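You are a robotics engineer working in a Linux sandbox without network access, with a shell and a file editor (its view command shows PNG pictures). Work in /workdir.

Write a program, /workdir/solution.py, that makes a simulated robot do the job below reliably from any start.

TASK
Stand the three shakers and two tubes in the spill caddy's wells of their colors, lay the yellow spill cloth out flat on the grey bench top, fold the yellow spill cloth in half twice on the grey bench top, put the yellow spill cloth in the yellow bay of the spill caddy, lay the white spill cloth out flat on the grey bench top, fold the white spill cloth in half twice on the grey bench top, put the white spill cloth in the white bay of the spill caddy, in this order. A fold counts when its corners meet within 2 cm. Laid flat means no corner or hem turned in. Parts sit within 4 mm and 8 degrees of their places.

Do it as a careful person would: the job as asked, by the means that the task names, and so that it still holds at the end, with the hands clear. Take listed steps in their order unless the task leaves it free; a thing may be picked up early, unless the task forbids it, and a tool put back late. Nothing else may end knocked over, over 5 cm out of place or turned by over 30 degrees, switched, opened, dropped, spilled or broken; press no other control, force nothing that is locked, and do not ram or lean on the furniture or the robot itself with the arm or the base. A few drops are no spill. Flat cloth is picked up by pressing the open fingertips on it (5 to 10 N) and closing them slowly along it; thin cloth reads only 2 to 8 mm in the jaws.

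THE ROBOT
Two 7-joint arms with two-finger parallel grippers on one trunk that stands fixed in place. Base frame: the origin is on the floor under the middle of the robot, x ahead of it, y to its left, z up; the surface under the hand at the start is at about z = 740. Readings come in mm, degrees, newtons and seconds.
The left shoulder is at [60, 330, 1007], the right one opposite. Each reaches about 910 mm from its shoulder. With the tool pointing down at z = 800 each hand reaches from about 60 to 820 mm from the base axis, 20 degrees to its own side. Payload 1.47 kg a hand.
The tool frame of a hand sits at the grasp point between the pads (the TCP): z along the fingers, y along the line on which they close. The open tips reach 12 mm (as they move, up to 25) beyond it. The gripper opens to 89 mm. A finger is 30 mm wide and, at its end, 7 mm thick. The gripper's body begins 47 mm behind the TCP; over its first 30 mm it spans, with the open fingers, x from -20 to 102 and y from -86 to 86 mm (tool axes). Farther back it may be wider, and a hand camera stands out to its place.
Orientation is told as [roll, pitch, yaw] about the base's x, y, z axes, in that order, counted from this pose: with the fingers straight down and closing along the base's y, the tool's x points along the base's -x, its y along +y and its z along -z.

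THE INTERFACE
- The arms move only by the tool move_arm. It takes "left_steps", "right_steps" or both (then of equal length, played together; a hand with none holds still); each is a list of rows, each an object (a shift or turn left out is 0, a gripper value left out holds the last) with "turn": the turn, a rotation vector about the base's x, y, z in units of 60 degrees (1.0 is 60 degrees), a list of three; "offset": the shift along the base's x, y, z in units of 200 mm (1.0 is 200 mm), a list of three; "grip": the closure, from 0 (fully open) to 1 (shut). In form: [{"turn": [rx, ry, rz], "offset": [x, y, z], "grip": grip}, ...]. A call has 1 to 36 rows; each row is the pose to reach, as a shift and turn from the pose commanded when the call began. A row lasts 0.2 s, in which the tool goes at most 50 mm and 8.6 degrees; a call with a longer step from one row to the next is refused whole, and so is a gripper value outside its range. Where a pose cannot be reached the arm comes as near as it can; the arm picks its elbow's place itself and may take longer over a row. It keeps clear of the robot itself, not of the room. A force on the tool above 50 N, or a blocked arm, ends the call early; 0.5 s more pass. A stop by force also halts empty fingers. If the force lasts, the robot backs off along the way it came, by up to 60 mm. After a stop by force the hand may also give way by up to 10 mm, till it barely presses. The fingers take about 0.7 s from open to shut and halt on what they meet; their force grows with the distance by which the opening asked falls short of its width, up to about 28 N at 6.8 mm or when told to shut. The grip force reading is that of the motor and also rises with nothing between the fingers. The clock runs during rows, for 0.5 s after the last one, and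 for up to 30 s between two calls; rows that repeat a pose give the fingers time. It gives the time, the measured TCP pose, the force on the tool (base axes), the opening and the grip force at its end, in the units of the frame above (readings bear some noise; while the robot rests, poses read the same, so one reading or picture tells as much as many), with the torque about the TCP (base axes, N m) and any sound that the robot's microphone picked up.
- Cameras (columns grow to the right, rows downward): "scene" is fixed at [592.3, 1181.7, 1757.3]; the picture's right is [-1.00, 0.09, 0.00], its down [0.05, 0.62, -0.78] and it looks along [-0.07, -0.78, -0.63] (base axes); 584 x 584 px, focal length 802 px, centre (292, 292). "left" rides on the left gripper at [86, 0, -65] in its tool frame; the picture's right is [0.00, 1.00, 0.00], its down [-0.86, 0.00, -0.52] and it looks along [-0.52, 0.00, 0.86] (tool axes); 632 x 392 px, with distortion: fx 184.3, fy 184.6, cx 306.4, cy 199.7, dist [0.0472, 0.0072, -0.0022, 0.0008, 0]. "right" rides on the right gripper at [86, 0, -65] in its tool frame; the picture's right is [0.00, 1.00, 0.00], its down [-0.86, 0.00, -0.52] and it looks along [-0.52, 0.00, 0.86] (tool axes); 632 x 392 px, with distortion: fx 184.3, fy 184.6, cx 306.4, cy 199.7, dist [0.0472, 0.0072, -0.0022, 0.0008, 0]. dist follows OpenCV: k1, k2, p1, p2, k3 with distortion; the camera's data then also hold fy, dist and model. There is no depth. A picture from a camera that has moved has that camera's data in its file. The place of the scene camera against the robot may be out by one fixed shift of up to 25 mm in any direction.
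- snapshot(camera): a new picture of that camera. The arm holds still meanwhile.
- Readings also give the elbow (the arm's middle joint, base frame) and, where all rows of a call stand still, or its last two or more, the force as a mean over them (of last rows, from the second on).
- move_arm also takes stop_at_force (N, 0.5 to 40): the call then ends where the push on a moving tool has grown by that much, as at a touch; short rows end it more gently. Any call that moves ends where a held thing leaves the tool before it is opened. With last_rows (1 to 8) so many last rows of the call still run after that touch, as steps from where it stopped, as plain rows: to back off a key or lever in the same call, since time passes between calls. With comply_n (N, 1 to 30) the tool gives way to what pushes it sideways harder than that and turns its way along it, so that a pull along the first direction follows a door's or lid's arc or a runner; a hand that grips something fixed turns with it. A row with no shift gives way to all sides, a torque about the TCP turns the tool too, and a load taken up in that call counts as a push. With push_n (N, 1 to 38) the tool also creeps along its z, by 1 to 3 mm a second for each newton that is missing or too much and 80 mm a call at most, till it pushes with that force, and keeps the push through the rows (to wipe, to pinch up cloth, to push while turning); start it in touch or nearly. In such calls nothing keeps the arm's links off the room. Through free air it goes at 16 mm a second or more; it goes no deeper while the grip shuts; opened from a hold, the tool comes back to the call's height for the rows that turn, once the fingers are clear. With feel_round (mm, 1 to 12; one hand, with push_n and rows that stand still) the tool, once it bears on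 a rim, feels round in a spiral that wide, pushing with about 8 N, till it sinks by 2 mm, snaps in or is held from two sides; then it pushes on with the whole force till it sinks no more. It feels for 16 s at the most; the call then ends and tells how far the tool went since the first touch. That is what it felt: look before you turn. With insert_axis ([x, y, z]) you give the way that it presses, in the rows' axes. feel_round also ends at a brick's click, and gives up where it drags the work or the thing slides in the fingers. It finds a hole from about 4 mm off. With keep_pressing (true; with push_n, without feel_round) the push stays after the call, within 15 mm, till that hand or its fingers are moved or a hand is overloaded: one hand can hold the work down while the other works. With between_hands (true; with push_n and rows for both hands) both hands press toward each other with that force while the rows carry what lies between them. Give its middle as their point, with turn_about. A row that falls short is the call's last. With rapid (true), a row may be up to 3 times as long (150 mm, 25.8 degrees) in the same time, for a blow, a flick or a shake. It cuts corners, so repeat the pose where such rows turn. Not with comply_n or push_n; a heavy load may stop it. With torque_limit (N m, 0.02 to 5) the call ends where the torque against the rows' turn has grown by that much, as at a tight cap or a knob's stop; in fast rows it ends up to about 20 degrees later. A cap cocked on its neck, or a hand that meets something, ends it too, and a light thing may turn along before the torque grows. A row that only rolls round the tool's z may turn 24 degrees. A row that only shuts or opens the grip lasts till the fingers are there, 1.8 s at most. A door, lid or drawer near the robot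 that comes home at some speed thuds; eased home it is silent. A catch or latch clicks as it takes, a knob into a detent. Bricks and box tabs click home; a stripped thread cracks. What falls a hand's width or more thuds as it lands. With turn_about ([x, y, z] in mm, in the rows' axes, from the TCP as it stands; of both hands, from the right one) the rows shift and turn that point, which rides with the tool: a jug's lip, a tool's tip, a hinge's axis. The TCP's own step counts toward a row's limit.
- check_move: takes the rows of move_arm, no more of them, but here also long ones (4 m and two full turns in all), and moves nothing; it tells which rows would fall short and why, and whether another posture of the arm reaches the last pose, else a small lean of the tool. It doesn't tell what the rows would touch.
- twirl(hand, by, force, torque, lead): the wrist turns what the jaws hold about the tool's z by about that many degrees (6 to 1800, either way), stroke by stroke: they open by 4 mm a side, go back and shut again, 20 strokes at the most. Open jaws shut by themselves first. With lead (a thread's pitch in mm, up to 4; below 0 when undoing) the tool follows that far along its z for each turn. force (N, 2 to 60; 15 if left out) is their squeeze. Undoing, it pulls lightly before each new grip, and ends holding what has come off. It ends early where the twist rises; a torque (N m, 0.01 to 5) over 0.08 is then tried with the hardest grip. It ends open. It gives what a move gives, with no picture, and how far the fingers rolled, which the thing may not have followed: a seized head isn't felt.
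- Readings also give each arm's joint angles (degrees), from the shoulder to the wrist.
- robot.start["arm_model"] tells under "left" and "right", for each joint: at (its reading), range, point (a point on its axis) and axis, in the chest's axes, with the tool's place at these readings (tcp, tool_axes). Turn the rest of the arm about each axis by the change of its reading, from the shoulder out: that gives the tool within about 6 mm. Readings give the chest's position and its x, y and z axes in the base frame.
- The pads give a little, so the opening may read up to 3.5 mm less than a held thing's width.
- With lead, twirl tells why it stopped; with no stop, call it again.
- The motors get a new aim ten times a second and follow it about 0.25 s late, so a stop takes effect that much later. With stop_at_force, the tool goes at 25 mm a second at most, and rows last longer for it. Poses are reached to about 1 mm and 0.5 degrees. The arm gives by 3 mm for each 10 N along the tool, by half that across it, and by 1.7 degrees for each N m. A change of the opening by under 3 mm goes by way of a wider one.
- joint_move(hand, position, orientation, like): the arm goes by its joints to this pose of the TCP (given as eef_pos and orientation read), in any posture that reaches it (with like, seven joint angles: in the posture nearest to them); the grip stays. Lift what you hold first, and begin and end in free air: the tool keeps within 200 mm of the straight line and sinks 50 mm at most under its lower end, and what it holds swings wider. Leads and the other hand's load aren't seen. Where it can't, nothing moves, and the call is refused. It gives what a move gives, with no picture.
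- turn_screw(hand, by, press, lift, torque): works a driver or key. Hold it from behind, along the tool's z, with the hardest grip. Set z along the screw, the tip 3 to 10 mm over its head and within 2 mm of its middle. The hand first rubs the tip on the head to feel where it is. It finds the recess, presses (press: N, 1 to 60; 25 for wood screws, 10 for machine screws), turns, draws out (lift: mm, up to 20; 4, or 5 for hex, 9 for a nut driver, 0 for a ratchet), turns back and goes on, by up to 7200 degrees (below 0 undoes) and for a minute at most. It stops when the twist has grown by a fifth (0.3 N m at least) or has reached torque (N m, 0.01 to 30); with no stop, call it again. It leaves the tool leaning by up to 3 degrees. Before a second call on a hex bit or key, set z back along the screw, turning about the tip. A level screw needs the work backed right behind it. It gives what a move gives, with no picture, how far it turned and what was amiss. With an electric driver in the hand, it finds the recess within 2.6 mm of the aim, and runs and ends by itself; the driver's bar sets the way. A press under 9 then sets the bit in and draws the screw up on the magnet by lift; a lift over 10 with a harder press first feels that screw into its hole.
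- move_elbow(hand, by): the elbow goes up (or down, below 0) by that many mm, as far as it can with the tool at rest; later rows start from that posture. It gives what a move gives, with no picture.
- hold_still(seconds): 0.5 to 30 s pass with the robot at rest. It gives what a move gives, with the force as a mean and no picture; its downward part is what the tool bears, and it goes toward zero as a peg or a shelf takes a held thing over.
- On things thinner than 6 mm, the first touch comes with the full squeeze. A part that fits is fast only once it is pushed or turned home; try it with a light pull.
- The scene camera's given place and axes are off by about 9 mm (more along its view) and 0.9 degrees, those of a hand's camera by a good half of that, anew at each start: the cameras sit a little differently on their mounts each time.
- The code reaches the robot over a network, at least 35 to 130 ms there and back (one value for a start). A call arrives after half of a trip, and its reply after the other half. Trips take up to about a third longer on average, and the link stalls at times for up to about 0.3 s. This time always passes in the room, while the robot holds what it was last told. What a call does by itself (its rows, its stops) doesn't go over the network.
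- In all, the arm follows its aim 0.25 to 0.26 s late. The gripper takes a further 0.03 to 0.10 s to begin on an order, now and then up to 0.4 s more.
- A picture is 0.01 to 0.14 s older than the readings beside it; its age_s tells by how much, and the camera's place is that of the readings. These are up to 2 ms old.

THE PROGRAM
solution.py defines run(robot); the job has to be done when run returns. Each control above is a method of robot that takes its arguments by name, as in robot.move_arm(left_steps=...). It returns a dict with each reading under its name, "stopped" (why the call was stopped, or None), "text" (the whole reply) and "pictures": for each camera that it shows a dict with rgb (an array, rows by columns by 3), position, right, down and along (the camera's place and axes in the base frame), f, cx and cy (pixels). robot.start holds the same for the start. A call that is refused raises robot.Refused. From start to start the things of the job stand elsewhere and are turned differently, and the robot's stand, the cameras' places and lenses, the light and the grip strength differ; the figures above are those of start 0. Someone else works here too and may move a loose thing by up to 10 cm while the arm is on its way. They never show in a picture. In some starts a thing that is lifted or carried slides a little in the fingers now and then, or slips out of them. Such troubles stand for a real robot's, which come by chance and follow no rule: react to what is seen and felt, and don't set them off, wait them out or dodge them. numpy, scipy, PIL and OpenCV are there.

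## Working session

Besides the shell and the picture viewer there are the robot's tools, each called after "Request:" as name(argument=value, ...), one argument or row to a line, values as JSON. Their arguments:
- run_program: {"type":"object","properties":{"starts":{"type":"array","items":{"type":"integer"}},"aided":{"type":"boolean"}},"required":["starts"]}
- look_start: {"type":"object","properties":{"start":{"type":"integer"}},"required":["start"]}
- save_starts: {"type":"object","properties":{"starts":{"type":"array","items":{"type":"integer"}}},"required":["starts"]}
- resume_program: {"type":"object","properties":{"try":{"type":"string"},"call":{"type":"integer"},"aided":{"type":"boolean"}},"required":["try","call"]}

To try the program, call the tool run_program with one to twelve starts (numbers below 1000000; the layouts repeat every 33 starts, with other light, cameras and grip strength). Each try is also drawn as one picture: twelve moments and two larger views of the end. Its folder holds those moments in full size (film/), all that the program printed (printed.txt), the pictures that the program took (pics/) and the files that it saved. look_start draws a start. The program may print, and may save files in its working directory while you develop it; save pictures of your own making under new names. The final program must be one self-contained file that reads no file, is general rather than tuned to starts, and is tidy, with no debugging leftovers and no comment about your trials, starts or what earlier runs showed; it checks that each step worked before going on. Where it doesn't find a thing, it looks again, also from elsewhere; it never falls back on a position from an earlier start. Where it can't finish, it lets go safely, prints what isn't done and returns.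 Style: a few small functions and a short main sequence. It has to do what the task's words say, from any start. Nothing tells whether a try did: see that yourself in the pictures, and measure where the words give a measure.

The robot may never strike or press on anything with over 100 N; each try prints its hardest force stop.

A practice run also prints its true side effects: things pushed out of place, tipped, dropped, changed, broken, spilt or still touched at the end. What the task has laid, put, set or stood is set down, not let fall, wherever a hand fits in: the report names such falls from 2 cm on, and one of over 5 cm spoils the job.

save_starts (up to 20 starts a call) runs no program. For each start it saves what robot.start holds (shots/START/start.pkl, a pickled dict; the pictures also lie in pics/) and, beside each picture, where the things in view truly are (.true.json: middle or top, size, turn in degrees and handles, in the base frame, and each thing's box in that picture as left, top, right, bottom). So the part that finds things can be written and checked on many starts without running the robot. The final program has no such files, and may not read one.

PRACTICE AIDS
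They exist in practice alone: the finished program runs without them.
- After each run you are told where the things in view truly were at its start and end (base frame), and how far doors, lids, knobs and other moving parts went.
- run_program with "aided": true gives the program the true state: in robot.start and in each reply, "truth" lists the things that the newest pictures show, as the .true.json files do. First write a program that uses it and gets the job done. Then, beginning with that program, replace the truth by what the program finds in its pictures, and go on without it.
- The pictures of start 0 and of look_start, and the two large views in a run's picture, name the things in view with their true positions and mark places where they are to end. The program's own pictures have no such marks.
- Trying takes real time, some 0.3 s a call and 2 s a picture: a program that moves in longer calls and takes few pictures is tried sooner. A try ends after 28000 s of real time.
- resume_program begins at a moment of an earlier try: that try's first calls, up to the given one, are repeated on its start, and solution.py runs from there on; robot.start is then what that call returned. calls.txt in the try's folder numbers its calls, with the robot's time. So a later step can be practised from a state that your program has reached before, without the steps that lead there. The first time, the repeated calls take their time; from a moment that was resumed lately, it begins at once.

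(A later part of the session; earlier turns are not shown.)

```bash
cd /workdir; cat dev/parts/30_find.py dev/parts/40_room.py
```

```text
# ---------------------------------------------------------------- finding the bench, the caddy and the bottles

RIM, FLOOR = BENCH + 32.0, BENCH + 4.0
CADDY_HALF = np.array([124.0, 182.0])
LABEL_HALF = 60.0
BAYS = {"yellow": (-30.0, -90.0), "white": (-30.0, 90.0)}
BOTTLES = {                 # radius, height, place of its well in the caddy
    "green": (12.0, 80.0, (92.0, 146.0)),
    "black": (16.0, 80.0, (92.0, 82.0)),
    "purple": (21.0, 95.0, (92.0, 12.0)),
    "blue": (21.0, 95.0, (92.0, -65.5)),
    "orange": (21.0, 95.0, (92.0, -143.5)),
}
RING_WIDTH = 8.0            # a well's coloured ring ends this far outside its bottle


def balance_colours(view):
    """Sets the camera's colour balance so that the bench under it comes out grey."""
    rgb, seen = view.sample(Grid.around(view.place, 200, 4.0).at(BENCH))
    logs = np.log(rgb[seen])
    tints = logs - logs.mean(axis=1, keepdims=True)
    tints = tints[np.linalg.norm(tints - np.median(tints, axis=0), axis=1) < 0.13]
    cool = tints[:, 0] - tints[:, 2]
    view.balance *= np.exp(-np.median(tints[cool < np.percentile(cool, 25) + 0.03], axis=0))


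def looks_like_bench(rgb):
    """Which cells of BENCH_GRID are as grey and as bright as the middle of the bench."""
    smooth = cv2.GaussianBlur(rgb, (0, 0), 1.0)
    grey = (abs(warmth(smooth)) < 0.06) & (hue_and_saturation(smooth)[1] < 0.08)
    middle = (abs(BENCH_GRID.xy - [500, 0]) < [200, 280]).all(-1)
    shade = smooth[..., 1] / np.median(smooth[middle][:, 1])
    return grey & (shade > 0.55) & (shade < 1.18)


def find_bench(views):
    """The lowest and the highest corner of the grey bench top."""
    grey, seen = mosaic(views, BENCH_GRID, BENCH, looks_like_bench)
    top = biggest_blob(ndimage.binary_opening((grey > 0.5) & seen, iterations=3))
    spans = [np.flatnonzero(top.sum(axis=1 - axis) > 25) for axis in (0, 1)]
    if not all(map(len, spans)):
        raise Trouble("the bench top is not in sight")
    return BENCH_GRID.place([s[0] for s in spans]), BENCH_GRID.place([s[-1] for s in spans])


def on_caddy(caddy, local, z):
    """A point given in the caddy's own axes; a caddy is [x, y, turn]."""
    u = towards(caddy[2])
    return np.array([*(caddy[:2] + local[0] * u + local[1] * perp(u)), z])


def in_caddy_axes(caddy, xy):
    u = towards(caddy[2])
    return (xy - caddy[:2]) @ np.stack([u, perp(u)], 1)


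def beyond_caddy(caddy, xy):
    """Distance of points from the caddy's outline, below zero inside."""
    over = abs(in_caddy_axes(caddy, xy)) - CADDY_HALF
    return np.linalg.norm(np.maximum(over, 0), axis=-1) + np.minimum(over.max(axis=-1), 0)


def spot_caddy(views, known=None):
    """The caddy's rough place, from the pattern of its red parts; None if it is not in sight.

    Bottles hide what tells its two long sides apart, so a `known` caddy is sought only at turns near its last one.
    """
    red, seen = mosaic(views, BENCH_GRID, RIM - 12, lambda rgb: coloured(rgb, "red"))
    signed, offsets = (2 * red - 1) * seen, Grid.around((0, 0), 240, BENCH_GRID.step).xy
    found = []
    for turn in np.arange(0, 360, 3) if known is None else known[2] + np.arange(-60, 61, 3):
        caddy = np.array([0.0, 0.0, turn])
        outside = beyond_caddy(caddy, offsets)
        pattern = np.where(outside < 0, 1.0, -1.0 * (outside < 24))
        for bay in BAYS.values():
            pattern[abs(in_caddy_axes(caddy, offsets) - bay).max(-1) < LABEL_HALF] = -1
        score = cv2.filter2D(signed, -1, (pattern / abs(pattern).sum()).astype(np.float32),
                             borderType=cv2.BORDER_CONSTANT)
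        place, fit = BENCH_GRID.peak(score)
        found.append((fit, *place, turn))
    return np.array(max(found)[1:]) if max(found)[0] > 0.35 else None


def caddy_marks(view, caddy, search):
    """Well rings and label corners in the picture, each as (point in the caddy's axes, pixel)."""
    def not_red(rgb):
        return (rgb[..., 1:].max(-1) - 0.45 * rgb[..., 0]) / np.median(rgb[..., 0])

    def ring(radius):
        return lambda xy: (np.linalg.norm(xy, axis=-1) - radius, 1.0)

    def corner(signs):
        def shape(xy):
            out = in_caddy_axes(np.array([0, 0, caddy[2]]), xy) * signs
            return out.max(-1), out.min(-1) > -28
        return shape

    marks = [((*well, RIM), ring(radius + RING_WIDTH), 0.07) for radius, _, well in BOTTLES.values()]
    marks += [((*(bay + LABEL_HALF * signs), FLOOR), corner(signs), 0.25)
              for bay in BAYS.values() for signs in np.array(list(itertools.product((-1, 1), repeat=2)))]
    found = []
    for local, shape, least in marks:
        point = on_caddy(caddy, local, local[2])
        if view.steepness(point) > 0.62:
            point, strength = edge_match(view, point, not_red, shape, search)
            if strength > least:
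                found.append((local, view.pixels(point)))
    return found


def fit_caddy(views, caddy, calibrate=False):
    """The caddy's exact place from its marks, or None; `calibrate` also corrects the camera's mount."""
    mount = views[0].mount
    for search in (15, 6):
        marks = [(view, *mark) for view in views for mark in caddy_marks(view, caddy, search)]
        if len(marks) < (12 if calibrate else 3):
            return None

        def misfit(x):
            errors = [view.pixels(on_caddy(x, local, local[2]), x[3:] if calibrate else None) - pixel
                      for view, local, pixel in marks]
            return np.r_[np.ravel(errors), 0.25 * x[3:] / [4, 4, 4, 0.5, 0.5, 0.5] if calibrate else []]

        x = np.r_[caddy, mount] if calibrate else caddy
        for scale in (3.0, 0.4):
            x = optimize.least_squares(misfit, x, loss="cauchy", f_scale=scale).x
        caddy = x[:3]
        if calibrate:
            mount[:] = x[3:]
    agreeing = np.linalg.norm(misfit(x)[:2 * len(marks)].reshape(-1, 2), axis=1) < 1.3
    fit_caddy.debug = (len(marks), agreeing.sum(), np.median(abs(misfit(x))), marks)  #DEV
    return caddy if agreeing.sum() >= max(3, 0.55 * len(marks)) else None


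def spot_cap(views, colour, top, grid, allowed=True):
    """Where a cap of that colour best fills its disc at that height and ends on its far side; and how well."""
    radius, points = BOTTLES[colour][0], grid.at(top)
    offsets = np.linalg.norm(Grid.around((0, 0), grid.step * round((radius + 4) / grid.step), grid.step).xy, axis=-1)
    disc = (offsets < radius - 1.5).astype(np.float32)
    total, weights = 0.0, 0.0
    for view in views:
        rgb, seen = view.sample(points)
        mask = (coloured(rgb, colour) & seen).astype(np.float32)
        away = np.arctan2(grid.xy[..., 1] - view.place[1], grid.xy[..., 0] - view.place[0])
        index, beyond = np.indices(mask.shape, np.float32), 0.0
        for turn in np.radians([-100, -50, 0, 50, 100]):
            shifted = index + (radius + 6) / grid.step * np.stack([np.cos(away + turn), np.sin(away + turn)])
            beyond = beyond + ndimage.map_coordinates(mask, shifted, order=1) / 5
        weight = ndimage.binary_erosion(seen, disc) * np.maximum(view.steepness(points) - 0.4, 0) ** 2
        filled = cv2.filter2D(mask, -1, disc / disc.sum())
        total, weights = total + weight * (filled ** 2 - 0.65 * beyond), weights + weight
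    return grid.peak(ndimage.gaussian_filter(total / (weights + 0.004) * allowed, 0.7))


def pale(rgb):
    grey = hue_and_saturation(rgb)[1] < 0.2
    return grey & (rgb[..., 1] > 1.1 * np.median(rgb[grey][:, 1])) if grey.any() else grey


def spot_fallen(views, colour, grid, allowed=True):
    """Where a bottle best seems to lie, as [x, y, direction from its foot to its cap]; and how well."""
    radius, height, _ = BOTTLES[colour]
    cap = mosaic(views, grid, BENCH + radius, lambda rgb: coloured(rgb, colour))[0]
    body = mosaic(views, grid, BENCH + radius, lambda rgb: coloured(rgb, colour) | pale(rgb))[0]
    offsets, found = Grid.around((0, 0), 72, grid.step).xy, []

    def contrast(feature, outside, counted):
        inner, outer = outside < -1.5, (outside > 3) & (outside < 11) & counted
        return cv2.filter2D(feature, -1, (inner / inner.sum() - outer / outer.sum()).astype(np.float32))

    for turn in np.arange(0, 360, 2 * grid.step):
        along, across = offsets @ towards(turn), abs(offsets @ perp(towards(turn))) - radius
        score = contrast(cap, np.maximum(abs(along - height / 2 + 7) - 7, across), along > height / 2 - 14)
        score = score + contrast(body, np.maximum(abs(along) - height / 2, across), True)
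        place, fit = grid.peak(score / 2 * allowed)
        found.append((fit, *place, turn))
    return np.array(max(found)[1:]), max(found)[0]


def measure_cap(view, colour, top, near):
    """The exact middle of a cap within reach of `near`, or None."""
    rough, fit = spot_cap([view], colour, top, Grid.around(near, 150, 2.0))
    if fit < 0.5:
        return None
    radius, away = BOTTLES[colour][0], rough - view.place[:2]
    own = np.median(view.sample(Grid.around(rough, radius / 2, 1.0).at(top))[0], axis=(0, 1))
    key = -own if colour == "black" else own - own.mean()

    def far_rim(xy):
        r = np.linalg.norm(xy, axis=-1)
        return r - radius, (xy @ unit(away) > -0.3 * r) | (np.linalg.norm(away) < radius)

    point, strength = edge_match(view, np.array([*rough, top]), lambda rgb: rgb @ key / (key @ key), far_rim, 10)
    return point[:2] if strength > 0.12 else rough if fit > 0.75 else None
# ---------------------------------------------------------------- keeping track of the room

PARKED = {hand: pose((400, 450 * SIDE[hand]), 1030, 0) for hand in HANDS}
SURVEY = [
    {LEFT: pose((430, 380), 1070, 0, (14, 0)), RIGHT: pose((480, -330), 1080, 0, (18, 0))},
    {LEFT: pose((620, 230), 1070, 0, (40, 0)), RIGHT: pose((620, -150), 1070, 0, (40, 0))},
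    {LEFT: pose((400, 260), 1070, 0, (14, 0)), RIGHT: pose((430, -30), 1070, 0, (14, 0))},
]


def other(hand):
    return LEFT if hand == RIGHT else RIGHT


def hand_boxes(opening):
    """Lowest and highest corners of boxes that hold the hand, in the tool's axes."""
    half = opening / 2
    return np.array([[(-16, -half - 12, -15), (16, half + 12, TIP)],
                     [(-20, -half - 42, -47), (20, half + 42, -15)],
                     [(-25, -80, -80), (105, 80, -47)],
                     [(-70, -55, -300), (105, 55, -77)]], float)


def hand_distance(p, opening, points):
    """The least distance of a hand in that pose from the points."""
    boxes, local = hand_boxes(opening), ((points - p[:3]) @ tool_axes(p))[:, None]
    return np.linalg.norm(np.maximum(np.maximum(boxes[:, 0] - local, local - boxes[:, 1]), 0), axis=-1).min()


def hand_points(p, opening):
    """Points all over a hand in that pose."""
    return p[:3] + np.vstack([box_corners(*np.linspace(*box, 5).T) for box in hand_boxes(opening)]) @ tool_axes(p).T


def bottle_points(colour, place):
    """Points all over a bottle that stands at [x, y] or lies at [x, y, direction]."""
    radius, height, _ = BOTTLES[colour]
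    rings = itertools.product((radius * towards(a) for a in range(0, 360, 30)), np.linspace(0, 1, 7))
    if len(place) == 2:
        return [[*(place + ring), BENCH + share * (FLOOR + height - BENCH)] for ring, share in rings]
    axis = towards(place[2])
    return [[*(place[:2] + (share - 0.5) * height * axis + ring[0] * perp(axis)), BENCH + radius + ring[1]]
            for ring, share in rings]


class Room:
    """Where the bench, the caddy, the bottles and the cloths were last seen."""

    def __init__(self):
        self.low = self.high = self.caddy = self.bare = self.zone = self.strip = self.free_end = None
        self.cloths = {}            # colour: [x, y] of its middle on the bench
        self.stowed = {}            # colour: the way its open corner points in its bay
        self.chance = np.random.default_rng(0)
        self.bottles = {}           # colour: [x, y] if standing, [x, y, direction] if fallen, None if not known
        self.seated = set()
        self.misses = []            # (colour, place) of sightings that a close look did not bear out

    def well(self, colour):
        return on_caddy(self.caddy, BOTTLES[colour][2], RIM)[:2]

    def inside(self, xy):
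        """Distance of points from the edge of the bench, below zero outside."""
        return np.minimum(xy - self.low, self.high - xy).min(axis=-1)

    def obstacles(self, without):
        cells = Grid((-120, -178), (120, 178), 178 / 15).xy.reshape(-1, 2)
        in_bay = np.any([(abs(cells - bay) < 86).all(-1) for bay in BAYS.values()], axis=0)
        points = [on_caddy(self.caddy, cell, RIM) for cell in cells[~in_bay]]
        for colour in BOTTLES:
            xy = self.well(colour) if colour in self.seated else self.bottles.get(colour)
            if xy is not None and colour != without:
                points += bottle_points(colour, xy)
        return np.array(points)

    def clearance(self, p, opening, obstacles):
        """The least distance of the hand from the obstacles and from the walls behind and right of the bench."""
        points = hand_points(p, opening)
        from_walls = min(self.high[0] - points[:, 0].max(), points[:, 1].min() - self.low[1]) - 10
        return min(hand_distance(p, opening, obstacles), from_walls)


def rise(rig):
    """Brings low hands straight up, and inward as far as their reach asks."""
    for hand in HANDS:
        if rig.pose[hand][2] < TRAVEL - 50:
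            up = within_reach(hand, at_height(rig.pose[hand], TRAVEL - 40))
            rig.move({hand: [at_height(rig.pose[hand], max(rig.pose[hand][2], 890)), up]})


def travel(rig, hand, goal, **options):
    """Takes one hand to a pose in free air, with the other one out of its way."""
    idle = rig.aim[other(hand)]
    if gap(idle, PARKED[other(hand)]) > 20:
        rig.move({other(hand): [at_height(idle, max(idle[2], 890)), PARKED[other(hand)]]})
    return rig.move({hand: goal}, settle=2, **options)


def look_at(rig, hand, xy, height, turn=0.0, opening=FULL_OPEN):
    """A picture from as nearly above xy as the hand reaches; `turn` counts from the arm's own direction."""
    direction, distance = bearing(hand, xy), max(gap(xy, shoulder(hand)), 350)
    places = (shoulder(hand)[:2] + (distance - back) * towards(direction) for back in range(0, 400, 25))
    choices = (camera_over(place, height, direction + turn * share, lean)
               for place in places for share in (1, 0.6) for lean in (14, 24, 34, 44))
    goal = next((p for p in choices if slack(hand, p) > 8), PARKED[hand])
    if not travel(rig, hand, [at_height(rig.aim[hand], max(rig.aim[hand][2], ABOVE)), goal], opening=opening):
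        travel(rig, hand, goal, opening=opening)
    return rig.look(hand)


def sweep(rig):
    """Pictures of the whole bench from both hands, each time from somewhat different places."""
    rise(rig)
    views, shift = [], next(rig.sweep_shifts)
    for stop in SURVEY:
        rig.move({hand: p + [*shift, 0, 0, 0, 0] for hand, p in stop.items()}, opening=FULL_OPEN, settle=2)
        views += [rig.look(hand) for hand in HANDS]
    return views


def first_survey(rig, room):
    """Finds the bench and the caddy, and corrects the right camera's mount on the caddy's marks."""
    views = sweep(rig)
    for view in views[-2:]:
        balance_colours(view)
    room.low, room.high = find_bench(views)
    rig.elbow_room[RIGHT] = shoulder(RIGHT)[1] - room.low[1] - 175
    for _ in range(3):
        rough = spot_caddy(views)
        if rough is not None:
            spot = on_caddy(rough, (50, 0), RIM)[:2]
            close = [look_at(rig, RIGHT, spot, height, turn) for height, turn in ((1040, -100), (1020, 0), (1040, 100))]
            room.caddy = fit_caddy([view for view in views[1::2] + close], rough, calibrate=True)
            if room.caddy is not None:
                return note_things(room, views + close)
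        views = sweep(rig)
    raise Trouble("the spill caddy was not found")


def note_things(room, views):
    room.bare = mosaic(views, BENCH_GRID, BENCH, looks_like_bench)[0] > 0.5
    for colour in BAYS:
        mask = cloth_mask(views, room, colour, BENCH_GRID)[0]
        if mask.any():
            room.cloths[colour] = BENCH_GRID.xy[mask].mean(axis=0)
    for colour in BOTTLES.keys() - room.seated:
        allowed = (room.inside(BENCH_GRID.xy) > 25) & (BENCH_GRID.xy[..., 0] > room.low[0] + 60 * (colour == "black"))
        for place in [place for name, place in room.misses if name == colour]:
            allowed = allowed * np.where(np.linalg.norm(BENCH_GRID.xy - place[:2], axis=-1) < 25, 0.6, 1.0)
        place, fit = spot_cap(views, colour, BENCH + BOTTLES[colour][1], BENCH_GRID, allowed)
        if fit < 0.42:
            lying, lying_fit = spot_fallen(views, colour, BENCH_GRID, allowed)
            place, fit = (lying, lying_fit) if lying_fit > fit + 0.28 else (place, fit)
        room.bottles[colour] = place if fit > 0.15 else None


def survey(rig, room):
    views = sweep(rig)
    rough = spot_caddy(views, room.caddy)
    if rough is not None and np.linalg.norm(rough - room.caddy) > 12:
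        print("NOTE caddy seen at", rough, room.caddy)  #DEV
        find_caddy(rig, room, rough[:2], FULL_OPEN)
    note_things(room, views)


def caddy_in_place(room, view):
    """Whether the picture shows the caddy where it was; small shifts are taken over."""
    exact = fit_caddy([view], room.caddy)
    if exact is not None:
        room.caddy = exact
        return True
    marks = caddy_marks(view, room.caddy, 5)
    return any(gap(view.pixels(on_caddy(room.caddy, local, local[2])), pixel) < 1.5 for local, pixel in marks)


def find_caddy(rig, room, spot, opening=None):
    """Looks for the caddy from above that spot, with whatever the right hand holds."""
    for height, turn in ((1080, 0), (1110, 70), (1110, -70)):
        view = look_at(rig, RIGHT, spot, height, turn, opening)
        rough = spot_caddy([view], room.caddy)
        if rough is not None:
            exact = fit_caddy([view], rough)
            room.caddy = rough if exact is None else exact
            spot = room.caddy[:2]
            if exact is not None:
                return
```

```bash
cd /workdir; cat dev/parts/50_bottles.py dev/parts/90_main.py
```

```text
# ---------------------------------------------------------------- bottles

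GRIP_DEPTH = 15.0           # the TCP sits this far under the top of a cap
HOVER = 886.0               # TCP height with the fingertips just above the tallest bottle
CARRY = 950.0
LEANS = (0, 15, 28, 40, 48, 56, 63)


def jaws_for(colour):
    return 2 * BOTTLES[colour][0] + 26


def best_stance(room, hand, colour, xy, foot, lean):
    """The best pose with that lean for holding a bottle that stands at xy, or None."""
    obstacles, found = room.obstacles(without=colour), []
    for swing in range(-150, 151, 15):
        turn = bearing(hand, xy) + swing
        p = pose(xy, foot + BOTTLES[colour][1] - GRIP_DEPTH, turn, lean * towards(turn))
        reach = min(slack(hand, p), slack(hand, at_height(p, CARRY)))
        free = room.clearance(p, jaws_for(colour), obstacles) if reach > 3 else 0
        if free > 5:
            found.append((min(free, 25) + 0.3 * min(reach, 40) - 0.03 * abs(swing), swing, p))
    return max(found)[2] if found else None


def carry_way(start, end):
    """Poses at carrying height between two stances, along which a held bottle stays upright."""
    lean = np.linalg.norm(end[4:])
    return [pose(p, CARRY, p[3], lean * towards(p[3])) for p in np.linspace(start, end, 7)]


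def free_spots(room, colour):
    """Bare places for putting a bottle down, those best reached by both hands first."""
    xy = BENCH_GRID.xy[::8, ::8]
    bare_around = ndimage.distance_transform_edt(room.bare)[::8, ::8] * BENCH_GRID.step
    free = (bare_around > 45) & (beyond_caddy(room.caddy, xy) > 70)
    for name, place in room.bottles.items():
        if place is not None and name != colour and name not in room.seated:
            free &= np.linalg.norm(xy - place[:2], axis=-1) > 120
    return sorted(xy[free], key=lambda spot: gap(spot, (500, -20)))


def plan_transfer(room, colour, direct):
    """(hand, pick pose, put pose) for a bottle: to its well if `direct`, else to a handier spot; or None."""
    start = room.bottles[colour]
    goals = [room.well(colour)] if direct else [spot for spot in free_spots(room, colour)[:6] if gap(spot, start) > 60]
    for lean in LEANS:
        for hand in [RIGHT] if direct else [RIGHT, LEFT]:
            pick = best_stance(room, hand, colour, start, BENCH, lean)
            for goal in goals if pick is not None else []:
                put = best_stance(room, hand, colour, goal, FLOOR if direct else BENCH, lean)
                if put is not None and way_slack(hand, carry_way(pick, put)) > 0:
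                    return hand, pick, put
        if direct and lean >= 40:
            break
    return None


def holds_bottle(rig, hand, colour):
    return abs(rig.opening(hand) - 2 * BOTTLES[colour][0] + 1) < 5


def let_go(rig, hand, opening):
    rig.fingers([hand], [opening])
    rig.move({hand: at_height(rig.aim[hand], max(CARRY, rig.aim[hand][2]))}, step=25)


def grasp_bottle(rig, hand, colour):
    """Shuts the fingers and lifts; tells whether the bottle came along."""
    rig.fingers([hand], [2 * BOTTLES[colour][0] + 6, 0])
    if holds_bottle(rig, hand, colour):
        rig.move({hand: at_height(rig.aim[hand], CARRY)}, step=25)
    else:
        let_go(rig, hand, jaws_for(colour))
    return holds_bottle(rig, hand, colour)


def pick_bottle(rig, room, hand, colour, pick):
    """Lifts a standing bottle; returns how far its axis lies to the camera side of the TCP, or None."""
    travel(rig, hand, [at_height(pick, CARRY), at_height(pick, HOVER)], opening=FULL_OPEN)
    seen = measure_cap(rig.look(hand), colour, BENCH + BOTTLES[colour][1], pick)
    room.bottles[colour] = seen = seen if seen is not None and room.inside(seen) > 10 else None
    print("seen", colour, seen, pick[3:])  #DEV
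    if seen is None:
        room.misses.append((colour, pick))
    if seen is None or gap(seen, pick) > 12:
        return None
    pick = pose(seen, *pick[2:4], pick[4:])
    rig.move({hand: at_height(pick, HOVER - 8)}, opening=jaws_for(colour), settle=2)
    room.bottles[colour] = None
    if not rig.move({hand: pick}, step=12, stop_at_force=5):
        return let_go(rig, hand, jaws_for(colour))
    offset = (seen - rig.pose[hand][:2]) @ towards(pick[3])
    if grasp_bottle(rig, hand, colour):
        return offset
    return room.misses.append((colour, pick))


def lower_bottle(rig, hand, put):
    """Lowers the held bottle till it bears on something; tells whether that is about as low as `put`."""
    rig.move({hand: raised(put, -8)}, step=12, stop_at_force=4)
    return rig.pose[hand][2] < put[2] + 16


def over_well(rig, room, colour, put):
    """Carries the held bottle over its well, wherever the caddy now is; returns the stance there, or None."""
    lean = np.linalg.norm(put[4:])
    for _ in range(3):
        if put is None or not rig.move({RIGHT: carry_way(rig.aim[RIGHT], put)}, settle=2):
            return None
        if not caddy_in_place(room, rig.look(RIGHT)):
            find_caddy(rig, room, room.caddy[:2])
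            if gap(put, room.well(colour)) < 12:
                rig.move({RIGHT: at_height(put, CARRY)}, settle=2)
        if gap(put, room.well(colour)) < 12:
            return put if holds_bottle(rig, RIGHT, colour) else None
        put = best_stance(room, RIGHT, colour, room.well(colour), FLOOR, lean)
    return None


def insert_bottle(rig, put):
    """Lowers the held bottle into the well under it, feeling for the hole if it lands on the rim."""
    on_rim = raised(put, RIM - FLOOR)
    rig.move({RIGHT: at_height(put, CARRY - 8)})
    for _ in range(3):
        if lower_bottle(rig, RIGHT, put):
            return True
        if rig.pose[RIGHT][2] > on_rim[2] + 14:
            return False
        touched = rig.pose[RIGHT][2]
        rig.move({RIGHT: at_height(put, touched + 4)})
    if lower_bottle(rig, RIGHT, put):
        return True
    rig.fingers([RIGHT], [0, 0], push_n=6, feel_round=5, insert_axis=[0, 0, -1])
    return rig.pose[RIGHT][2] < put[2] + 16


def put_down(rig, room, hand, colour, way):
    rig.move({hand: way[:-1]}, settle=1)
    if holds_bottle(rig, hand, colour):
        lower_bottle(rig, hand, way[-1])
    let_go(rig, hand, jaws_for(colour))
    room.misses.clear()


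def free_stance(room, hand, colour, lean):
    """A pose with that lean for standing the bottle on a free spot, or None."""
    stances = (best_stance(room, hand, colour, spot, BENCH, lean) for spot in free_spots(room, colour)[:40])
    return next((p for p in stances if p is not None), None)


def set_aside(rig, room, hand, colour, put):
    put_down(rig, room, hand, colour, carry_way(rig.aim[hand], put) + [put])
    room.bottles[colour] = put[:2]


def is_seated(room, view, colour):
    cap = Grid.around(room.well(colour), 60, 2.0)
    inside = np.linalg.norm(cap.xy - room.well(colour), axis=-1) < BOTTLES[colour][0] - 4
    return coloured(view.sample(cap.at(FLOOR + BOTTLES[colour][1]))[0], colour)[inside].mean() > 0.75


def transfer(rig, room, colour, direct, plan):
    hand, pick, put = plan
    lean = np.linalg.norm(put[4:])
    offset = pick_bottle(rig, room, hand, colour, pick)
    if offset is None:
        return
    if not direct:
        return set_aside(rig, room, hand, colour, put)
    put = over_well(rig, room, colour, put)
    print("well", colour, room.well(colour), offset, room.caddy)  #DEV
    if put is not None and insert_bottle(rig, pose(room.well(colour) - offset * towards(put[3]), *put[2:4], put[4:])):
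        let_go(rig, hand, jaws_for(colour))
        view = rig.look(hand)
        caddy_in_place(room, view)
        if is_seated(room, view, colour):
            room.seated.add(colour)
    elif holds_bottle(rig, hand, colour):
        rig.move({hand: at_height(rig.aim[hand], CARRY)}, step=25)
        aside = free_stance(room, hand, colour, lean)
        set_aside(rig, room, hand, colour, pick if aside is None else aside)


def slanted_grip(hand, colour, lying):
    """The pose in which a hand takes a fallen bottle so that it can stand it up."""
    axis = towards(lying[2])
    near_cap = lying[:2] + (BOTTLES[colour][1] / 2 - 18) * axis
    return pose(near_cap, BENCH + 31, wrist_turn(hand, near_cap, lying[2]), -30 * axis)


def leeway(room, obstacles, hand, colour, p):
    """The least of the reach and the room that a hand has to spare when it comes down to that pose."""
    reach = way_slack(hand, [p, at_height(p, CARRY)]) - 3
    return reach if reach < 0 else min(reach, room.clearance(p, jaws_for(colour), obstacles) - 6)


def middle_grip(room, obstacles, colour, lying):
    """The best way to take a fallen bottle by its middle, as (hand, pose), or None."""
    axis, jaws, options = towards(lying[2]), jaws_for(colour), []
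    for hand, flip, lean, swing in itertools.product(HANDS, (0, 180), (0, 10, 20, 30, 40, 50), (0, -35, 35)):
        slant = lean * towards(bearing(hand, lying) + swing)
        askew = abs(slant @ perp(axis))
        height = 1.5 + abs(slant @ axis) / 4 + askew * jaws / 110
        p = tips_at(lying[:2], height, wrist_turn(hand, lying, lying[2] + flip), slant)
        if askew < 36 and way_slack(hand, [p, at_height(p, CARRY)]) > 0:
            options.append((askew + lean / 4 - min(room.clearance(raised(p, 34), jaws, obstacles), 15), hand, p))
    return min(options, key=lambda option: option[0])[1:] if options else None


def plan_raising(room, colour, lying):
    """(hand, pick pose, put pose) for standing a fallen bottle up, or else for laying it so that this can be done."""
    obstacles = room.obstacles(without=colour)
    stances = {hand: p for hand in (RIGHT, LEFT) for p in [free_stance(room, hand, colour, 60)] if p is not None}
    for hand, put in stances.items():
        if leeway(room, obstacles, hand, colour, slanted_grip(hand, colour, lying)) > 0:
            return hand, slanted_grip(hand, colour, lying), put
    grip, options = middle_grip(room, obstacles, colour, lying), []
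    if grip is None or not stances:
        return None
    hand, pick = grip
    for spot, angle in itertools.product(free_spots(room, colour)[:24:2], range(-180, 180, 30)):
        lean = pick[4] * towards(angle) + pick[5] * perp(towards(angle))
        put = pose(spot, pick[2] + 3, wrist_turn(hand, spot, pick[3] + angle), lean)
        if leeway(room, obstacles, hand, colour, raised(put, 12)) > 0:
            laid = np.array([*spot, lying[2] + angle])
            ease = max(leeway(room, obstacles, name, colour, slanted_grip(name, colour, laid)) for name in stances)
            options.append((min(ease, 35) - abs(put[3] - pick[3]) / 30 + 4 * room.chance.random(), put))
    return (hand, pick, max(options, key=lambda option: option[0])[1]) if options else None


def raise_fallen(rig, room, colour):
    """Stands a fallen bottle on a free spot, or first lays it there if the slanted hand cannot get at it."""
    rough, room.bottles[colour] = room.bottles[colour], None
    views = [look_at(rig, RIGHT if rough[1] < 150 else LEFT, rough[:2] + shift, 1030)
             for shift in ((0, 45), (-30, -45))]
    grid = Grid.around(rough, 160, 2.0)
    standing, fit = spot_cap(views, colour, BENCH + BOTTLES[colour][1], grid, room.inside(grid.xy) > 10)
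    if fit > 0.55:
        room.bottles[colour] = standing
        return
    lying, fit = spot_fallen(views, colour, grid, room.inside(grid.xy) > 10)
    print("fallen", colour, lying, fit)  #DEV
    if fit < 0.55:
        return room.misses.append((colour, rough))
    plan = plan_raising(room, colour, lying)
    print("raising", plan)  #DEV
    if plan is None:
        return
    hand, pick, put = plan
    travel(rig, hand, [at_height(pick, CARRY), at_height(pick, HOVER)], opening=jaws_for(colour))
    if not rig.move({hand: pick}, step=12, stop_at_force=5):
        rig.move({hand: raised(rig.aim[hand], 3)})
    if grasp_bottle(rig, hand, colour):
        put_down(rig, room, hand, colour, [pose(put, CARRY, put[3]), at_height(put, CARRY), put])


def next_transfer(room):
    """The handiest bottle to move next, as (colour, direct, plan), or None."""
    waiting = [colour for colour in BOTTLES.keys() - room.seated if np.size(room.bottles[colour]) == 2]
    waiting.sort(key=lambda colour: gap(room.bottles[colour], shoulder(RIGHT)))
    for direct in (True, False):
        plans = [(colour, direct, plan) for colour in waiting for plan in [plan_transfer(room, colour, direct)] if plan]
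        if plans:
            return min(plans, key=lambda choice: np.linalg.norm(choice[2][1][4:]))
    return None


def stock_bottles(rig, room):
    """Moves the bottles to their wells. Fallen ones come first, but the others get a turn too, which makes room."""
    for attempt in range(45):
        waiting = [colour for colour in BOTTLES if colour not in room.seated]
        if not waiting:
            return
        if any(room.bottles[colour] is None for colour in waiting):
            survey(rig, room)
        fallen = [colour for colour in waiting if np.size(room.bottles[colour]) == 3]
        choice = None if fallen and attempt % 3 else next_transfer(room)
        print("transfer", choice and choice[:2], {c: room.bottles[c] for c in waiting}, choice and choice[2])  #DEV
        if choice is not None:
            transfer(rig, room, *choice)
        elif fallen:
            raise_fallen(rig, room, fallen[attempt % len(fallen)])
        else:
            room.bottles[waiting[0]] = None
    raise Trouble("not in their wells: " + ", ".join(waiting))


# ---------------------------------------------------------------- the job

def check_bottles(rig, room):
    """Looks at all wells once more, and stocks again any that has lost its bottle."""
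    for colour in BOTTLES:
        if not is_seated(room, look_at(rig, RIGHT, room.well(colour), 1030), colour):
            room.seated.discard(colour)
            room.bottles[colour] = None
    stock_bottles(rig, room)


def check_cloths(rig, room):
    """Looks into both bays once more; from the first disturbed cloth on, the cloths are put away anew."""
    def in_order(colour):
        if P.get("spoil") == colour: return False  #DEV
        return lies_in_bay(rig, room, colour, room.stowed[colour], FOLD_LIMIT + 1)

    for colour in list(itertools.dropwhile(in_order, BAYS)):
        print("NOTE redo", colour)  #DEV
        fetch_back(rig, room, colour, surely_there=True)
        put_away(rig, room, colour)


def clear_hands(rig, room):
    """Sets down whatever a hand still holds, and takes both hands away."""
    for hand in HANDS:
        if 1.2 < rig.opening(hand) < 45 and rig.reply[hand + "_grip_force"] > 3:
            if room.caddy is not None and beyond_caddy(room.caddy, rig.aim[hand][:2]) < 80:
                choose_zone(room, "white")
                up = at_height(rig.aim[hand], CARRY)
                travel(rig, hand, [up, pose(room.zone, CARRY, up[3], up[4:])])
            rig.move({hand: at_height(rig.aim[hand], BENCH + 30)}, step=12, stop_at_force=4)
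            let_go(rig, hand, FULL_OPEN)
    rise(rig)
    rig.move(PARKED, opening=FULL_OPEN)


def run(robot):
    rig, room = Rig(robot), Room()
    to_do = ["the shakers and tubes", *(f"the {colour} cloth" for colour in BAYS)]
    try:
        first_survey(rig, room)
        print('bench', room.low, room.high, 'caddy', room.caddy, 'mount', rig.mount[RIGHT])  #DEV
        stock_bottles(rig, room)
        to_do.pop(0)
        for colour in BAYS:
            put_away(rig, room, colour)
            to_do.pop(0)
        to_do.append("the last check of the caddy")
        check_bottles(rig, room)
        check_cloths(rig, room)
        print("ALL DONE")  #DEV
    except Exception as trouble:
        import traceback; print(traceback.format_exc())  #DEV
        print(f"Stopped, because {trouble}. Not done: {', '.join(to_do)}.")
    with contextlib.suppress(robot.Refused):
        clear_hands(rig, room)
```

```bash
cd /workdir; for s in 0 11 13 18 26 28 30 4 490; do echo "=== $s"; grep -v "^   " runs/031_start$s/log.txt | grep -v "^seen\|^well" | cut -c1-170 | tail -14; done
```

```text
=== 0
transfer ('orange', True) {'green': array([743.2, 134. ]), 'black': array([730.6,  12.2]), 'purple': array([807. ,  44.3]), 'blue': array([532.6, -62.6]), 'orange': array
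transfer ('blue', True) {'green': array([743.2, 134. ]), 'black': array([730.6,  12.2]), 'purple': array([807. ,  44.3]), 'blue': array([532.6, -62.6])} ('right', array([
FORCED DROP blue [ 503.5 -172.   950.    18.1   21.3    5.6]
transfer ('blue', True) {'green': array([742.3, 133. ]), 'black': array([729.8,  12.8]), 'purple': array([806.2,  43.5]), 'blue': array([ 523. , -166.1])} ('right', array
transfer ('black', True) {'green': array([742.3, 133. ]), 'black': array([729.8,  12.8]), 'purple': array([806.2,  43.5])} ('right', array([729.8,  12.8, 805. ,  27.1,  1
transfer ('green', True) {'green': array([742.3, 133. ]), 'purple': array([806.2,  43.5])} ('right', array([742.3, 133. , 805. ,  19.2,  37.8,  13.1]), array([ 269.2, -34
FORCED DROP green [586.9 -24.3 950.   41.5  51.8  28.8]
transfer None {'green': array([571.4, -39.1, 200. ]), 'purple': array([807.2,  44.6])} None
fallen green [570.  -38.1 200. ] 0.9625310897827148
raising ('left', array([ 549.3,  -45.6,  771. , -160. ,   28.2,   10.3]), array([470. , -22. , 805. , -40.6,  45.5, -39.1]))
transfer ('green', True) {'green': array([484.9, -36.9]), 'purple': array([807. ,  44.4])} ('right', array([484.9, -36.9, 805. ,  34.6,  12.3,   8.5]), array([ 269.2, -34
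transfer ('purple', True) {'purple': array([807. ,  44.4])} ('right', array([807. ,  44.4, 820. ,  26.6,  35.8,  17.9]), array([ 396.9, -306.1,  824. ,   34.1,   33.1,   
transfer ('purple', True) {'purple': array([534.,  10.])} ('right', array([534. ,  10. , 820. ,  35.7,   0. ,   0. ]), array([ 397.5, -305.8,  824. ,    4.1,    0. ,    0
ALL DONE
=== 11
transfer ('orange', True) {'green': array([552.4, -23.5]), 'black': array([675.2, 104.6]), 'purple': array([706.8, 220.6]), 'blue': array([638.1, -20.1]), 'orange': array
FORCED DROP orange [ 610.1 -214.   950.    13.   -17.7  -13.1]
transfer ('orange', True) {'green': array([552.2, -23.1]), 'black': array([675.5, 107. ]), 'purple': array([706.7, 221. ]), 'blue': array([638.7, -20.7]), 'orange': array
transfer ('green', True) {'green': array([552.2, -23.1]), 'black': array([675.5, 107. ]), 'purple': array([706.7, 221. ]), 'blue': array([638.7, -20.7])} ('right', array(
transfer ('blue', True) {'black': array([675.5, 107. ]), 'purple': array([706.7, 221. ]), 'blue': array([638.7, -20.7])} ('right', array([638.7, -20.7, 820. ,  28.1,   0.
FORCED DROP blue [ 618.6 -152.5  950.    16.4   21.6    3.9]
transfer ('blue', True) {'black': array([677.9, 108.7]), 'purple': array([707.5, 220.9]), 'blue': array([ 647.6, -147. ])} ('right', array([ 647.6, -147. ,  820. ,   47.3
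transfer ('black', True) {'black': array([677.9, 108.7]), 'purple': array([707.5, 220.9])} ('right', array([677.9, 108.7, 805. ,  35.4,  12.2,   8.7]), array([ 456.8, -33
transfer ('purple', True) {'purple': array([707.5, 220.9])} ('right', array([707.5, 220.9, 820. ,  40.4,  30.5,  25.9]), array([ 523.2, -309.3,  824. ,   17.6,   38.1,   
ALL DONE
=== 13
raising ('right', array([408.7, -49.8, 771. , -76. ,  -7.3,  29.1]), array([502. , -54. , 820. ,  32. ,  50.9,  31.8]))
transfer ('orange', True) {'black': array([719.2, -65.8]), 'purple': array([409. , -47.4, 288. ]), 'blue': array([810.9, -33.8]), 'orange': array([498.3,  86.7])} ('right
transfer None {'black': array([719.2, -65.8]), 'purple': array([409. , -47.4, 288. ]), 'blue': array([810.9, -33.8])} None
fallen purple [411.5 -47.3 284. ] 0.9351915717124939
raising ('right', array([418.6, -75.9, 771. , -76. ,  -7.3,  29.1]), array([502. , -22. , 820. ,  34.9,  49.2,  34.3]))
transfer ('purple', True) {'black': array([720.1, -66.8]), 'purple': array([509.2, -14.6]), 'blue': array([811.8, -33. ])} ('right', array([509.2, -14.6, 820. ,  35.1,   
transfer ('black', True) {'black': array([720.1, -66.8]), 'blue': array([811.8, -33. ])} ('right', array([720.1, -66.8, 805. ,  21.7,  13.9,   5.6]), array([ 357.4, -302.
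FORCED DROP black [ 418.5 -262.8  950.    58.1    6.3   34.7]
transfer ('blue', True) {'black': array([681.1, 354. ]), 'blue': array([810.8, -33. ])} ('right', array([810.8, -33. , 820. ,  21.6,  26. ,  10.3]), array([ 493.7, -245.7
 ~~~~~~~~~~~~~~~~~~^^^^^^
  File "/workdir/dev/sol.py", line 257, in centre_elbows
  File "/workdir/dev/dbg.py", line 12, in call
KeyError: 'time is up'

=== 18
transfer ('black', True) {'black': array([ 701.5, -207.2])} ('right', array([ 701.5, -207.2,  805. ,   85.8,    0. ,    0. ]), array([ 475.2, -253.8,  809. ,   10.4,    0
transfer ('black', True) {'black': array([ 718.7, -227.1])} ('right', array([ 718.7, -227.1,  805. ,   53.9,    0. ,    0. ]), array([ 475.2, -253.8,  809. ,   10.4,    0
transfer None {'black': array([ 732.6, -201.8,  328. ])} None
fallen black [ 728.8 -204.6  336. ] 0.787102222442627
raising ('right', array([ 728.8, -204.6,  767. ,  -24. ,    0. ,    0. ]), array([470., -54., 770., -24.,   0.,   0.]))
transfer None {'black': array([ 734.2, -203.8,  328. ])} None
fallen black [ 728.  -205.9  340. ] 0.7803071141242981
raising ('right', array([ 728. , -205.9,  767. ,  -20. ,    0. ,    0. ]), array([470., -54., 770., -20.,   0.,   0.]))
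transfer None {'black': array([ 732.2, -200.7,  328. ])} None
^^^^^^^^^^^^^^^^^^^^^^^^^^^^^^^^^^^^^^^^^^^^^^^^^^^^^^^^^^^^
  File "/workdir/dev/sol.py", line 205, in play
  File "/workdir/dev/dbg.py", line 12, in call
KeyError: 'time is up'

=== 26
transfer ('orange', True) {'green': array([704.1,  85.7]), 'black': array([725.4, 150.3]), 'purple': array([605.2, 255.7]), 'blue': array([632.7,  66.1]), 'orange': array
transfer ('blue', True) {'green': array([704.1,  85.7]), 'black': array([725.4, 150.3]), 'purple': array([605.2, 255.7]), 'blue': array([632.7,  66.1])} ('right', array([
FORCED DROP blue [673.3 -89.4 950.   21.1  34.   14.5]
transfer ('blue', True) {'green': array([703.1,  85.9]), 'black': array([724.7, 151. ]), 'purple': array([607.3, 257.9]), 'blue': array([699.2, -79.8])} ('right', array([
transfer ('purple', True) {'green': array([703.1,  85.9]), 'black': array([724.7, 151. ]), 'purple': array([607.3, 257.9])} ('right', array([607.3, 257.9, 820. ,  47. ,  
FORCED DROP purple [618.1  99.9 950.   30.   19.2  -7.4]
transfer ('purple', True) {'green': array([703.8,  85.7]), 'black': array([725.6, 149.4]), 'purple': array([615.6,  81.6])} ('right', array([615.6,  81.6, 820. ,  36.5,  
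transfer ('green', True) {'green': array([703.8,  85.7]), 'black': array([725.6, 149.4])} ('right', array([703.8,  85.7, 805. ,  62.9,  12.8,  24.9]), array([ 512.2, -172
transfer ('black', False) {'black': array([725.6, 149.4])} ('left', array([725.6, 149.4, 805. , -15.2,   0. ,  -0. ]), array([502. , -22. , 805. , -38.5,   0. ,  -0. ]))
transfer ('black', True) {'black': array([502., -22.])} ('right', array([502. , -22. , 805. ,  34.9,   0. ,   0. ]), array([ 571.6, -195. ,  809. ,   14.8,    0. ,    0. 
ALL DONE
=== 28
transfer ('orange', True) {'green': array([676.4, 136.2]), 'black': array([590.2, 249.1]), 'purple': array([739.5,  64.8]), 'orange': array([480.7, 120.5])} ('right', arr
FORCED DROP orange [574.   47.9 950.   37.5  14.1 -12.8]
transfer ('orange', True) {'green': array([677.4, 135.7]), 'black': array([589.3, 248.6]), 'purple': array([739.4,  65. ]), 'orange': array([578.6,  18. ])} ('right', arr
transfer ('green', True) {'green': array([677.4, 135.7]), 'black': array([589.3, 248.6]), 'purple': array([739.4,  65. ])} ('right', array([677.4, 135.7, 805. ,   7. ,  2
transfer ('black', True) {'black': array([589.3, 248.6]), 'purple': array([739.4,  65. ])} ('right', array([589.3, 248.6, 805. ,  47.6,  18.9,  20.7]), array([ 534.8, -12
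FORCED DROP black [544.4 -66.4 950.   27.   46.5  17.1]
transfer ('purple', True) {'black': array([616.8, 387. ]), 'purple': array([739.9,  66.1])} ('right', array([739.9,  66.1, 820. ,  30.2,  24.2,  14.1]), array([ 604.1, -1
transfer ('black', False) {'black': array([616.8, 387. ])} ('left', array([616.8, 387. , 805. ,   5.8,   0. ,   0. ]), array([502. , -22. , 805. ,  21.5,   0. ,   0. ]))
transfer ('black', False) {'black': array([648.3, 389.4])} ('left', array([648.3, 389.4, 805. ,   5.8,   0. ,   0. ]), array([502. , -22. , 805. ,  21.5,   0. ,   0. ]))
transfer None {'black': array([550.2, 182. , 176. ])} None
fallen black [554.9 180.4 172. ] 0.9350466132164001
raising ('right', array([533.1, 183.5, 771. , 172. ,  29.7,  -4.2]), array([502. , -22. , 805. , -55.1,  34.3, -49.2]))
transfer ('black', True) {'black': array([510.2, -35.2])} ('right', array([510.2, -35.2, 805. ,  33.2,   0. ,   0. ]), array([ 534.8, -129.2,  809. ,   22.9,    0. ,    0
ALL DONE
=== 30
transfer None {'green': None} None
transfer None {'green': None} None
transfer None {'green': None} None
transfer None {'green': None} None
transfer None {'green': None} None
transfer None {'green': None} None
transfer None {'green': None} None
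transfer None {'green': array([ 377.6, -469.5,    0. ])} None
fallen green [ 306.7 -341.1   76. ] 0.3040962815284729
ook(hand) for hand in HANDS]
  File "/workdir/dev/sol.py", line 266, in look
  File "/workdir/dev/dbg.py", line 12, in call
KeyError: 'time is up'

=== 4
fallen black [703.6 -12.4 344. ] 0.9275570511817932
raising ('right', array([699.4, -11.8, 769.8, -16. ,   9.9,  -1.5]), array([534. , 106. , 772.8,  44. ,   6.3,   7.8]))
transfer None {'black': array([538.3, 110.7,  48. ]), 'purple': array([537.3, -17.8, 112. ])} None
fallen purple [536.9 -20.3 108. ] 0.95562744140625
raising ('left', array([536.9, -20.3, 767. , 108. ,   0. ,  -0. ]), array([406., -54., 770., 108.,   0.,   0.]))
transfer None {'black': array([541.4, 107. ,  48. ]), 'purple': array([405.9, -53.1, 112. ])} None
fallen black [536.5 109.   44. ] 0.9586333632469177
raising ('left', array([552.3, 124.3, 771. ,  44. , -21.6, -20.8]), array([534. , -22. , 805. , -51.6,  37.3, -47. ]))
transfer ('black', True) {'black': array([544.5, -35.7]), 'purple': array([406.3, -53.7, 112. ])} ('right', array([544.5, -35.7, 805. ,  31.3,   0. ,   0. ]), array([ 684
transfer None {'purple': array([406.3, -53.7, 112. ])} None
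fallen purple [405.3 -55.5 108. ] 0.938757061958313
raising ('right', array([396.1, -27.4, 771. , 108. ,   9.3, -28.5]), array([470. , -22. , 820. ,  36.9,  48. ,  36. ]))
transfer ('purple', True) {'purple': array([478.2, -17.3])} ('right', array([478.2, -17.3, 820. ,  36.8,   0. ,   0. ]), array([ 621.4, -477. ,  824. ,  -14.7,    0. ,   
ALL DONE
=== 490
transfer ('blue', True) {'green': array([677.8, 146.1]), 'black': array([654.8, 374.7]), 'purple': array([738.5,  77.7]), 'blue': array([576.7, 100. ]), 'orange': array([
transfer ('orange', True) {'green': array([677.8, 146.1]), 'black': array([654.8, 374.7]), 'purple': array([738.5,  77.7]), 'orange': array([477.1, 131.9])} ('right', arr
transfer ('green', True) {'green': array([677.8, 146.1]), 'black': array([654.8, 374.7]), 'purple': array([738.5,  77.7])} ('right', array([677.8, 146.1, 805. ,   7.6,  2
transfer ('purple', True) {'black': array([654.8, 374.7]), 'purple': array([738.5,  77.7])} ('right', array([738.5,  77.7, 820. ,  31. ,  24. ,  14.4]), array([ 603.8, -1
transfer ('black', False) {'black': array([654.8, 374.7])} ('left', array([654.8, 374.7, 805. ,   4.3,   0. ,   0. ]), array([502. , -22. , 805. ,  21.5,   0. ,   0. ]))
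transfer ('black', False) {'black': array([659.5, 401.2])} ('left', array([659.5, 401.2, 805. ,   6.8,   0. ,   0. ]), array([502. , -22. , 805. ,  21.5,   0. ,   0. ]))
transfer ('black', True) {'black': array([591. , 252.6])} ('right', array([591. , 252.6, 805. ,  47.7,  18.9,  20.7]), array([ 535.1, -129. ,  809. ,   22.9,   25.8,   10
ALL DONE
```

```bash
cd /workdir; grep -n "black" runs/031_start490/log.txt | cut -c1-220 | tail -12; ls runs/031_start490; ls runs/031_start490/pics | tail -30 | tr '\n' ' '; grep -v "^   " runs/031_start18/log.txt | cut -c1-220 | tail -40 | head -30
```

```text
25:transfer ('blue', True) {'green': array([677.8, 146.1]), 'black': array([654.8, 374.7]), 'purple': array([738.5,  77.7]), 'blue': array([576.7, 100. ]), 'orange': array([477.1, 131.9])} ('right', array([576.7, 100. , 
42:transfer ('orange', True) {'green': array([677.8, 146.1]), 'black': array([654.8, 374.7]), 'purple': array([738.5,  77.7]), 'orange': array([477.1, 131.9])} ('right', array([477.1, 131.9, 820. ,  47.9,  10.1,  11.1]),
59:transfer ('green', True) {'green': array([677.8, 146.1]), 'black': array([654.8, 374.7]), 'purple': array([738.5,  77.7])} ('right', array([677.8, 146.1, 805. ,   7.6,  27.8,   3.7]), array([ 471.6, -138.2,  809. ,   
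76:transfer ('purple', True) {'black': array([654.8, 374.7]), 'purple': array([738.5,  77.7])} ('right', array([738.5,  77.7, 820. ,  31. ,  24. ,  14.4]), array([ 603.8, -120. ,  824. ,   21.1,   26.1,   10.1]))
93:transfer ('black', False) {'black': array([654.8, 374.7])} ('left', array([654.8, 374.7, 805. ,   4.3,   0. ,   0. ]), array([502. , -22. , 805. ,  21.5,   0. ,   0. ]))
97:seen black [659.5 401.2] [4.3 0.  0. ]
98:transfer ('black', False) {'black': array([659.5, 401.2])} ('left', array([659.5, 401.2, 805. ,   6.8,   0. ,   0. ]), array([502. , -22. , 805. ,  21.5,   0. ,   0. ]))
101:seen black None [6.8 0.  0. ]
114:transfer ('black', True) {'black': array([591. , 252.6])} ('right', array([591. , 252.6, 805. ,  47.7,  18.9,  20.7]), array([ 535.1, -129. ,  809. ,   22.9,   25.8,   10.9]))
120:seen black [592.2 249. ] [47.7 18.9 20.7]
127:well black [ 534.9 -129.1] 0.09076655032244432 [ 628.4 -209.5   97.6]
calls.txt
film
film.png
log.txt
pics
printed.txt
solution.py
099_left.json 099_left.png 103_left.json 103_left.png 104_right.json 104_right.png 107_left.json 107_left.png 108_right.json 108_right.png 110_left.json 110_left.png 111_right.json 111_right.png 116_right.json 116_right.png 123_right.json 123_right.png 129_right.json 129_right.png 131_right.json 131_right.png 133_right.json 133_right.png 135_right.json 135_right.png 138_right.json 138_right.png 140_right.json 140_right.png well orange [ 701.7 -275.2] 0.6083280079487665 [ 550.4 -353.7   84.8]
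transfer None {'black': array([ 721.9, -152. ]), 'blue': array([818.6,   6.6]), 'orange': array([521.5,  46.6, 304. ])} None
fallen orange [518.1  46.9 304. ] 0.9303970336914062
raising ('right', array([534.6,  22.4, 771. , -56. , -16.8,  24.9]), array([470. , -22. , 820. ,  36.9,  48. ,  36. ]))
transfer ('orange', True) {'black': array([ 719.8, -152.9]), 'blue': array([817.4,   6.1]), 'orange': array([478.5, -15.1])} ('right', array([478.5, -15.1, 820. ,  37. ,   0. ,   0. ]), array([ 701.7, -275.2,  824. ,    
seen orange [479.5 -14.7] [37.  0.  0.]
well orange [ 701.9 -275.8] 0.07088949318569752 [ 550.7 -354.5   84.8]
transfer ('black', True) {'black': array([ 719.8, -152.9]), 'blue': array([817.4,   6.1])} ('right', array([ 719.8, -152.9,  805. ,   30. ,    0. ,    0. ]), array([ 477.4, -253.6,  809. ,   10.4,    0. ,    0. ]))
seen black [ 723.7 -150.5] [30.  0.  0.]
well black [ 477.4 -253.6] 1.0439131940872866 [ 550.5 -352.9   84.7]
transfer None {'black': array([ 733.9, -204.3,  328. ]), 'blue': array([817.4,   4.9])} None
fallen black [ 729.6 -203.2  332. ] 0.7798738479614258
raising ('right', array([ 729.6, -203.2,  767. ,  -28. ,    0. ,    0. ]), array([534., -22., 770., -28.,   0.,   0.]))
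transfer None {'black': array([ 732.7, -201.4,  328. ]), 'blue': array([818.5,   6.7])} None
fallen black [ 729.3 -204.7  332. ] 0.774712085723877
raising ('right', array([ 729.3, -204.7,  767. ,  -28. ,    0. ,    0. ]), array([470., -54., 770.,   2.,   0.,   0.]))
transfer ('blue', False) {'black': array([ 732.7, -202.2,  328. ]), 'blue': array([817.9,   5.6])} ('right', array([817.9,   5.6, 820. ,  23.9,  36.6,  16.2]), array([502. , -22. , 820. ,  34.9,  32.8,  22.9]))
seen blue [817.4   4.3] [23.9 36.6 16.2]
transfer None {'black': array([ 732.7, -202.2,  328. ]), 'blue': array([502., -22.])} None
fallen black [ 728.7 -204.6  336. ] 0.7895901799201965
raising ('right', array([ 728.7, -204.6,  767. ,  -24. ,    0. ,    0. ]), array([630.,  10., 770.,  66.,   0.,   0.]))
transfer ('blue', True) {'black': array([ 701.5, -207.2]), 'blue': array([503.3, -22.6])} ('right', array([503.3, -22.6, 820. ,  34.7,   0. ,   0. ]), array([ 624.3, -267.4,  824. ,    6.3,    0. ,    0. ]))
seen blue [504.7 -21.3] [34.7  0.   0. ]
well blue [ 623.8 -267.9] 0.797606935547773 [ 550.2 -353.6   84.8]
transfer ('black', True) {'black': array([ 701.5, -207.2])} ('right', array([ 701.5, -207.2,  805. ,   85.8,    0. ,    0. ]), array([ 475.2, -253.8,  809. ,   10.4,    0. ,    0. ]))
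seen black None [85.8  0.   0. ]
transfer ('black', True) {'black': array([ 718.7, -227.1])} ('right', array([ 718.7, -227.1,  805. ,   53.9,    0. ,    0. ]), array([ 475.2, -253.8,  809. ,   10.4,    0. ,    0. ]))
seen black None [53.9  0.   0. ]
transfer None {'black': array([ 732.6, -201.8,  328. ])} None
fallen black [ 728.8 -204.6  336. ] 0.787102222442627
```

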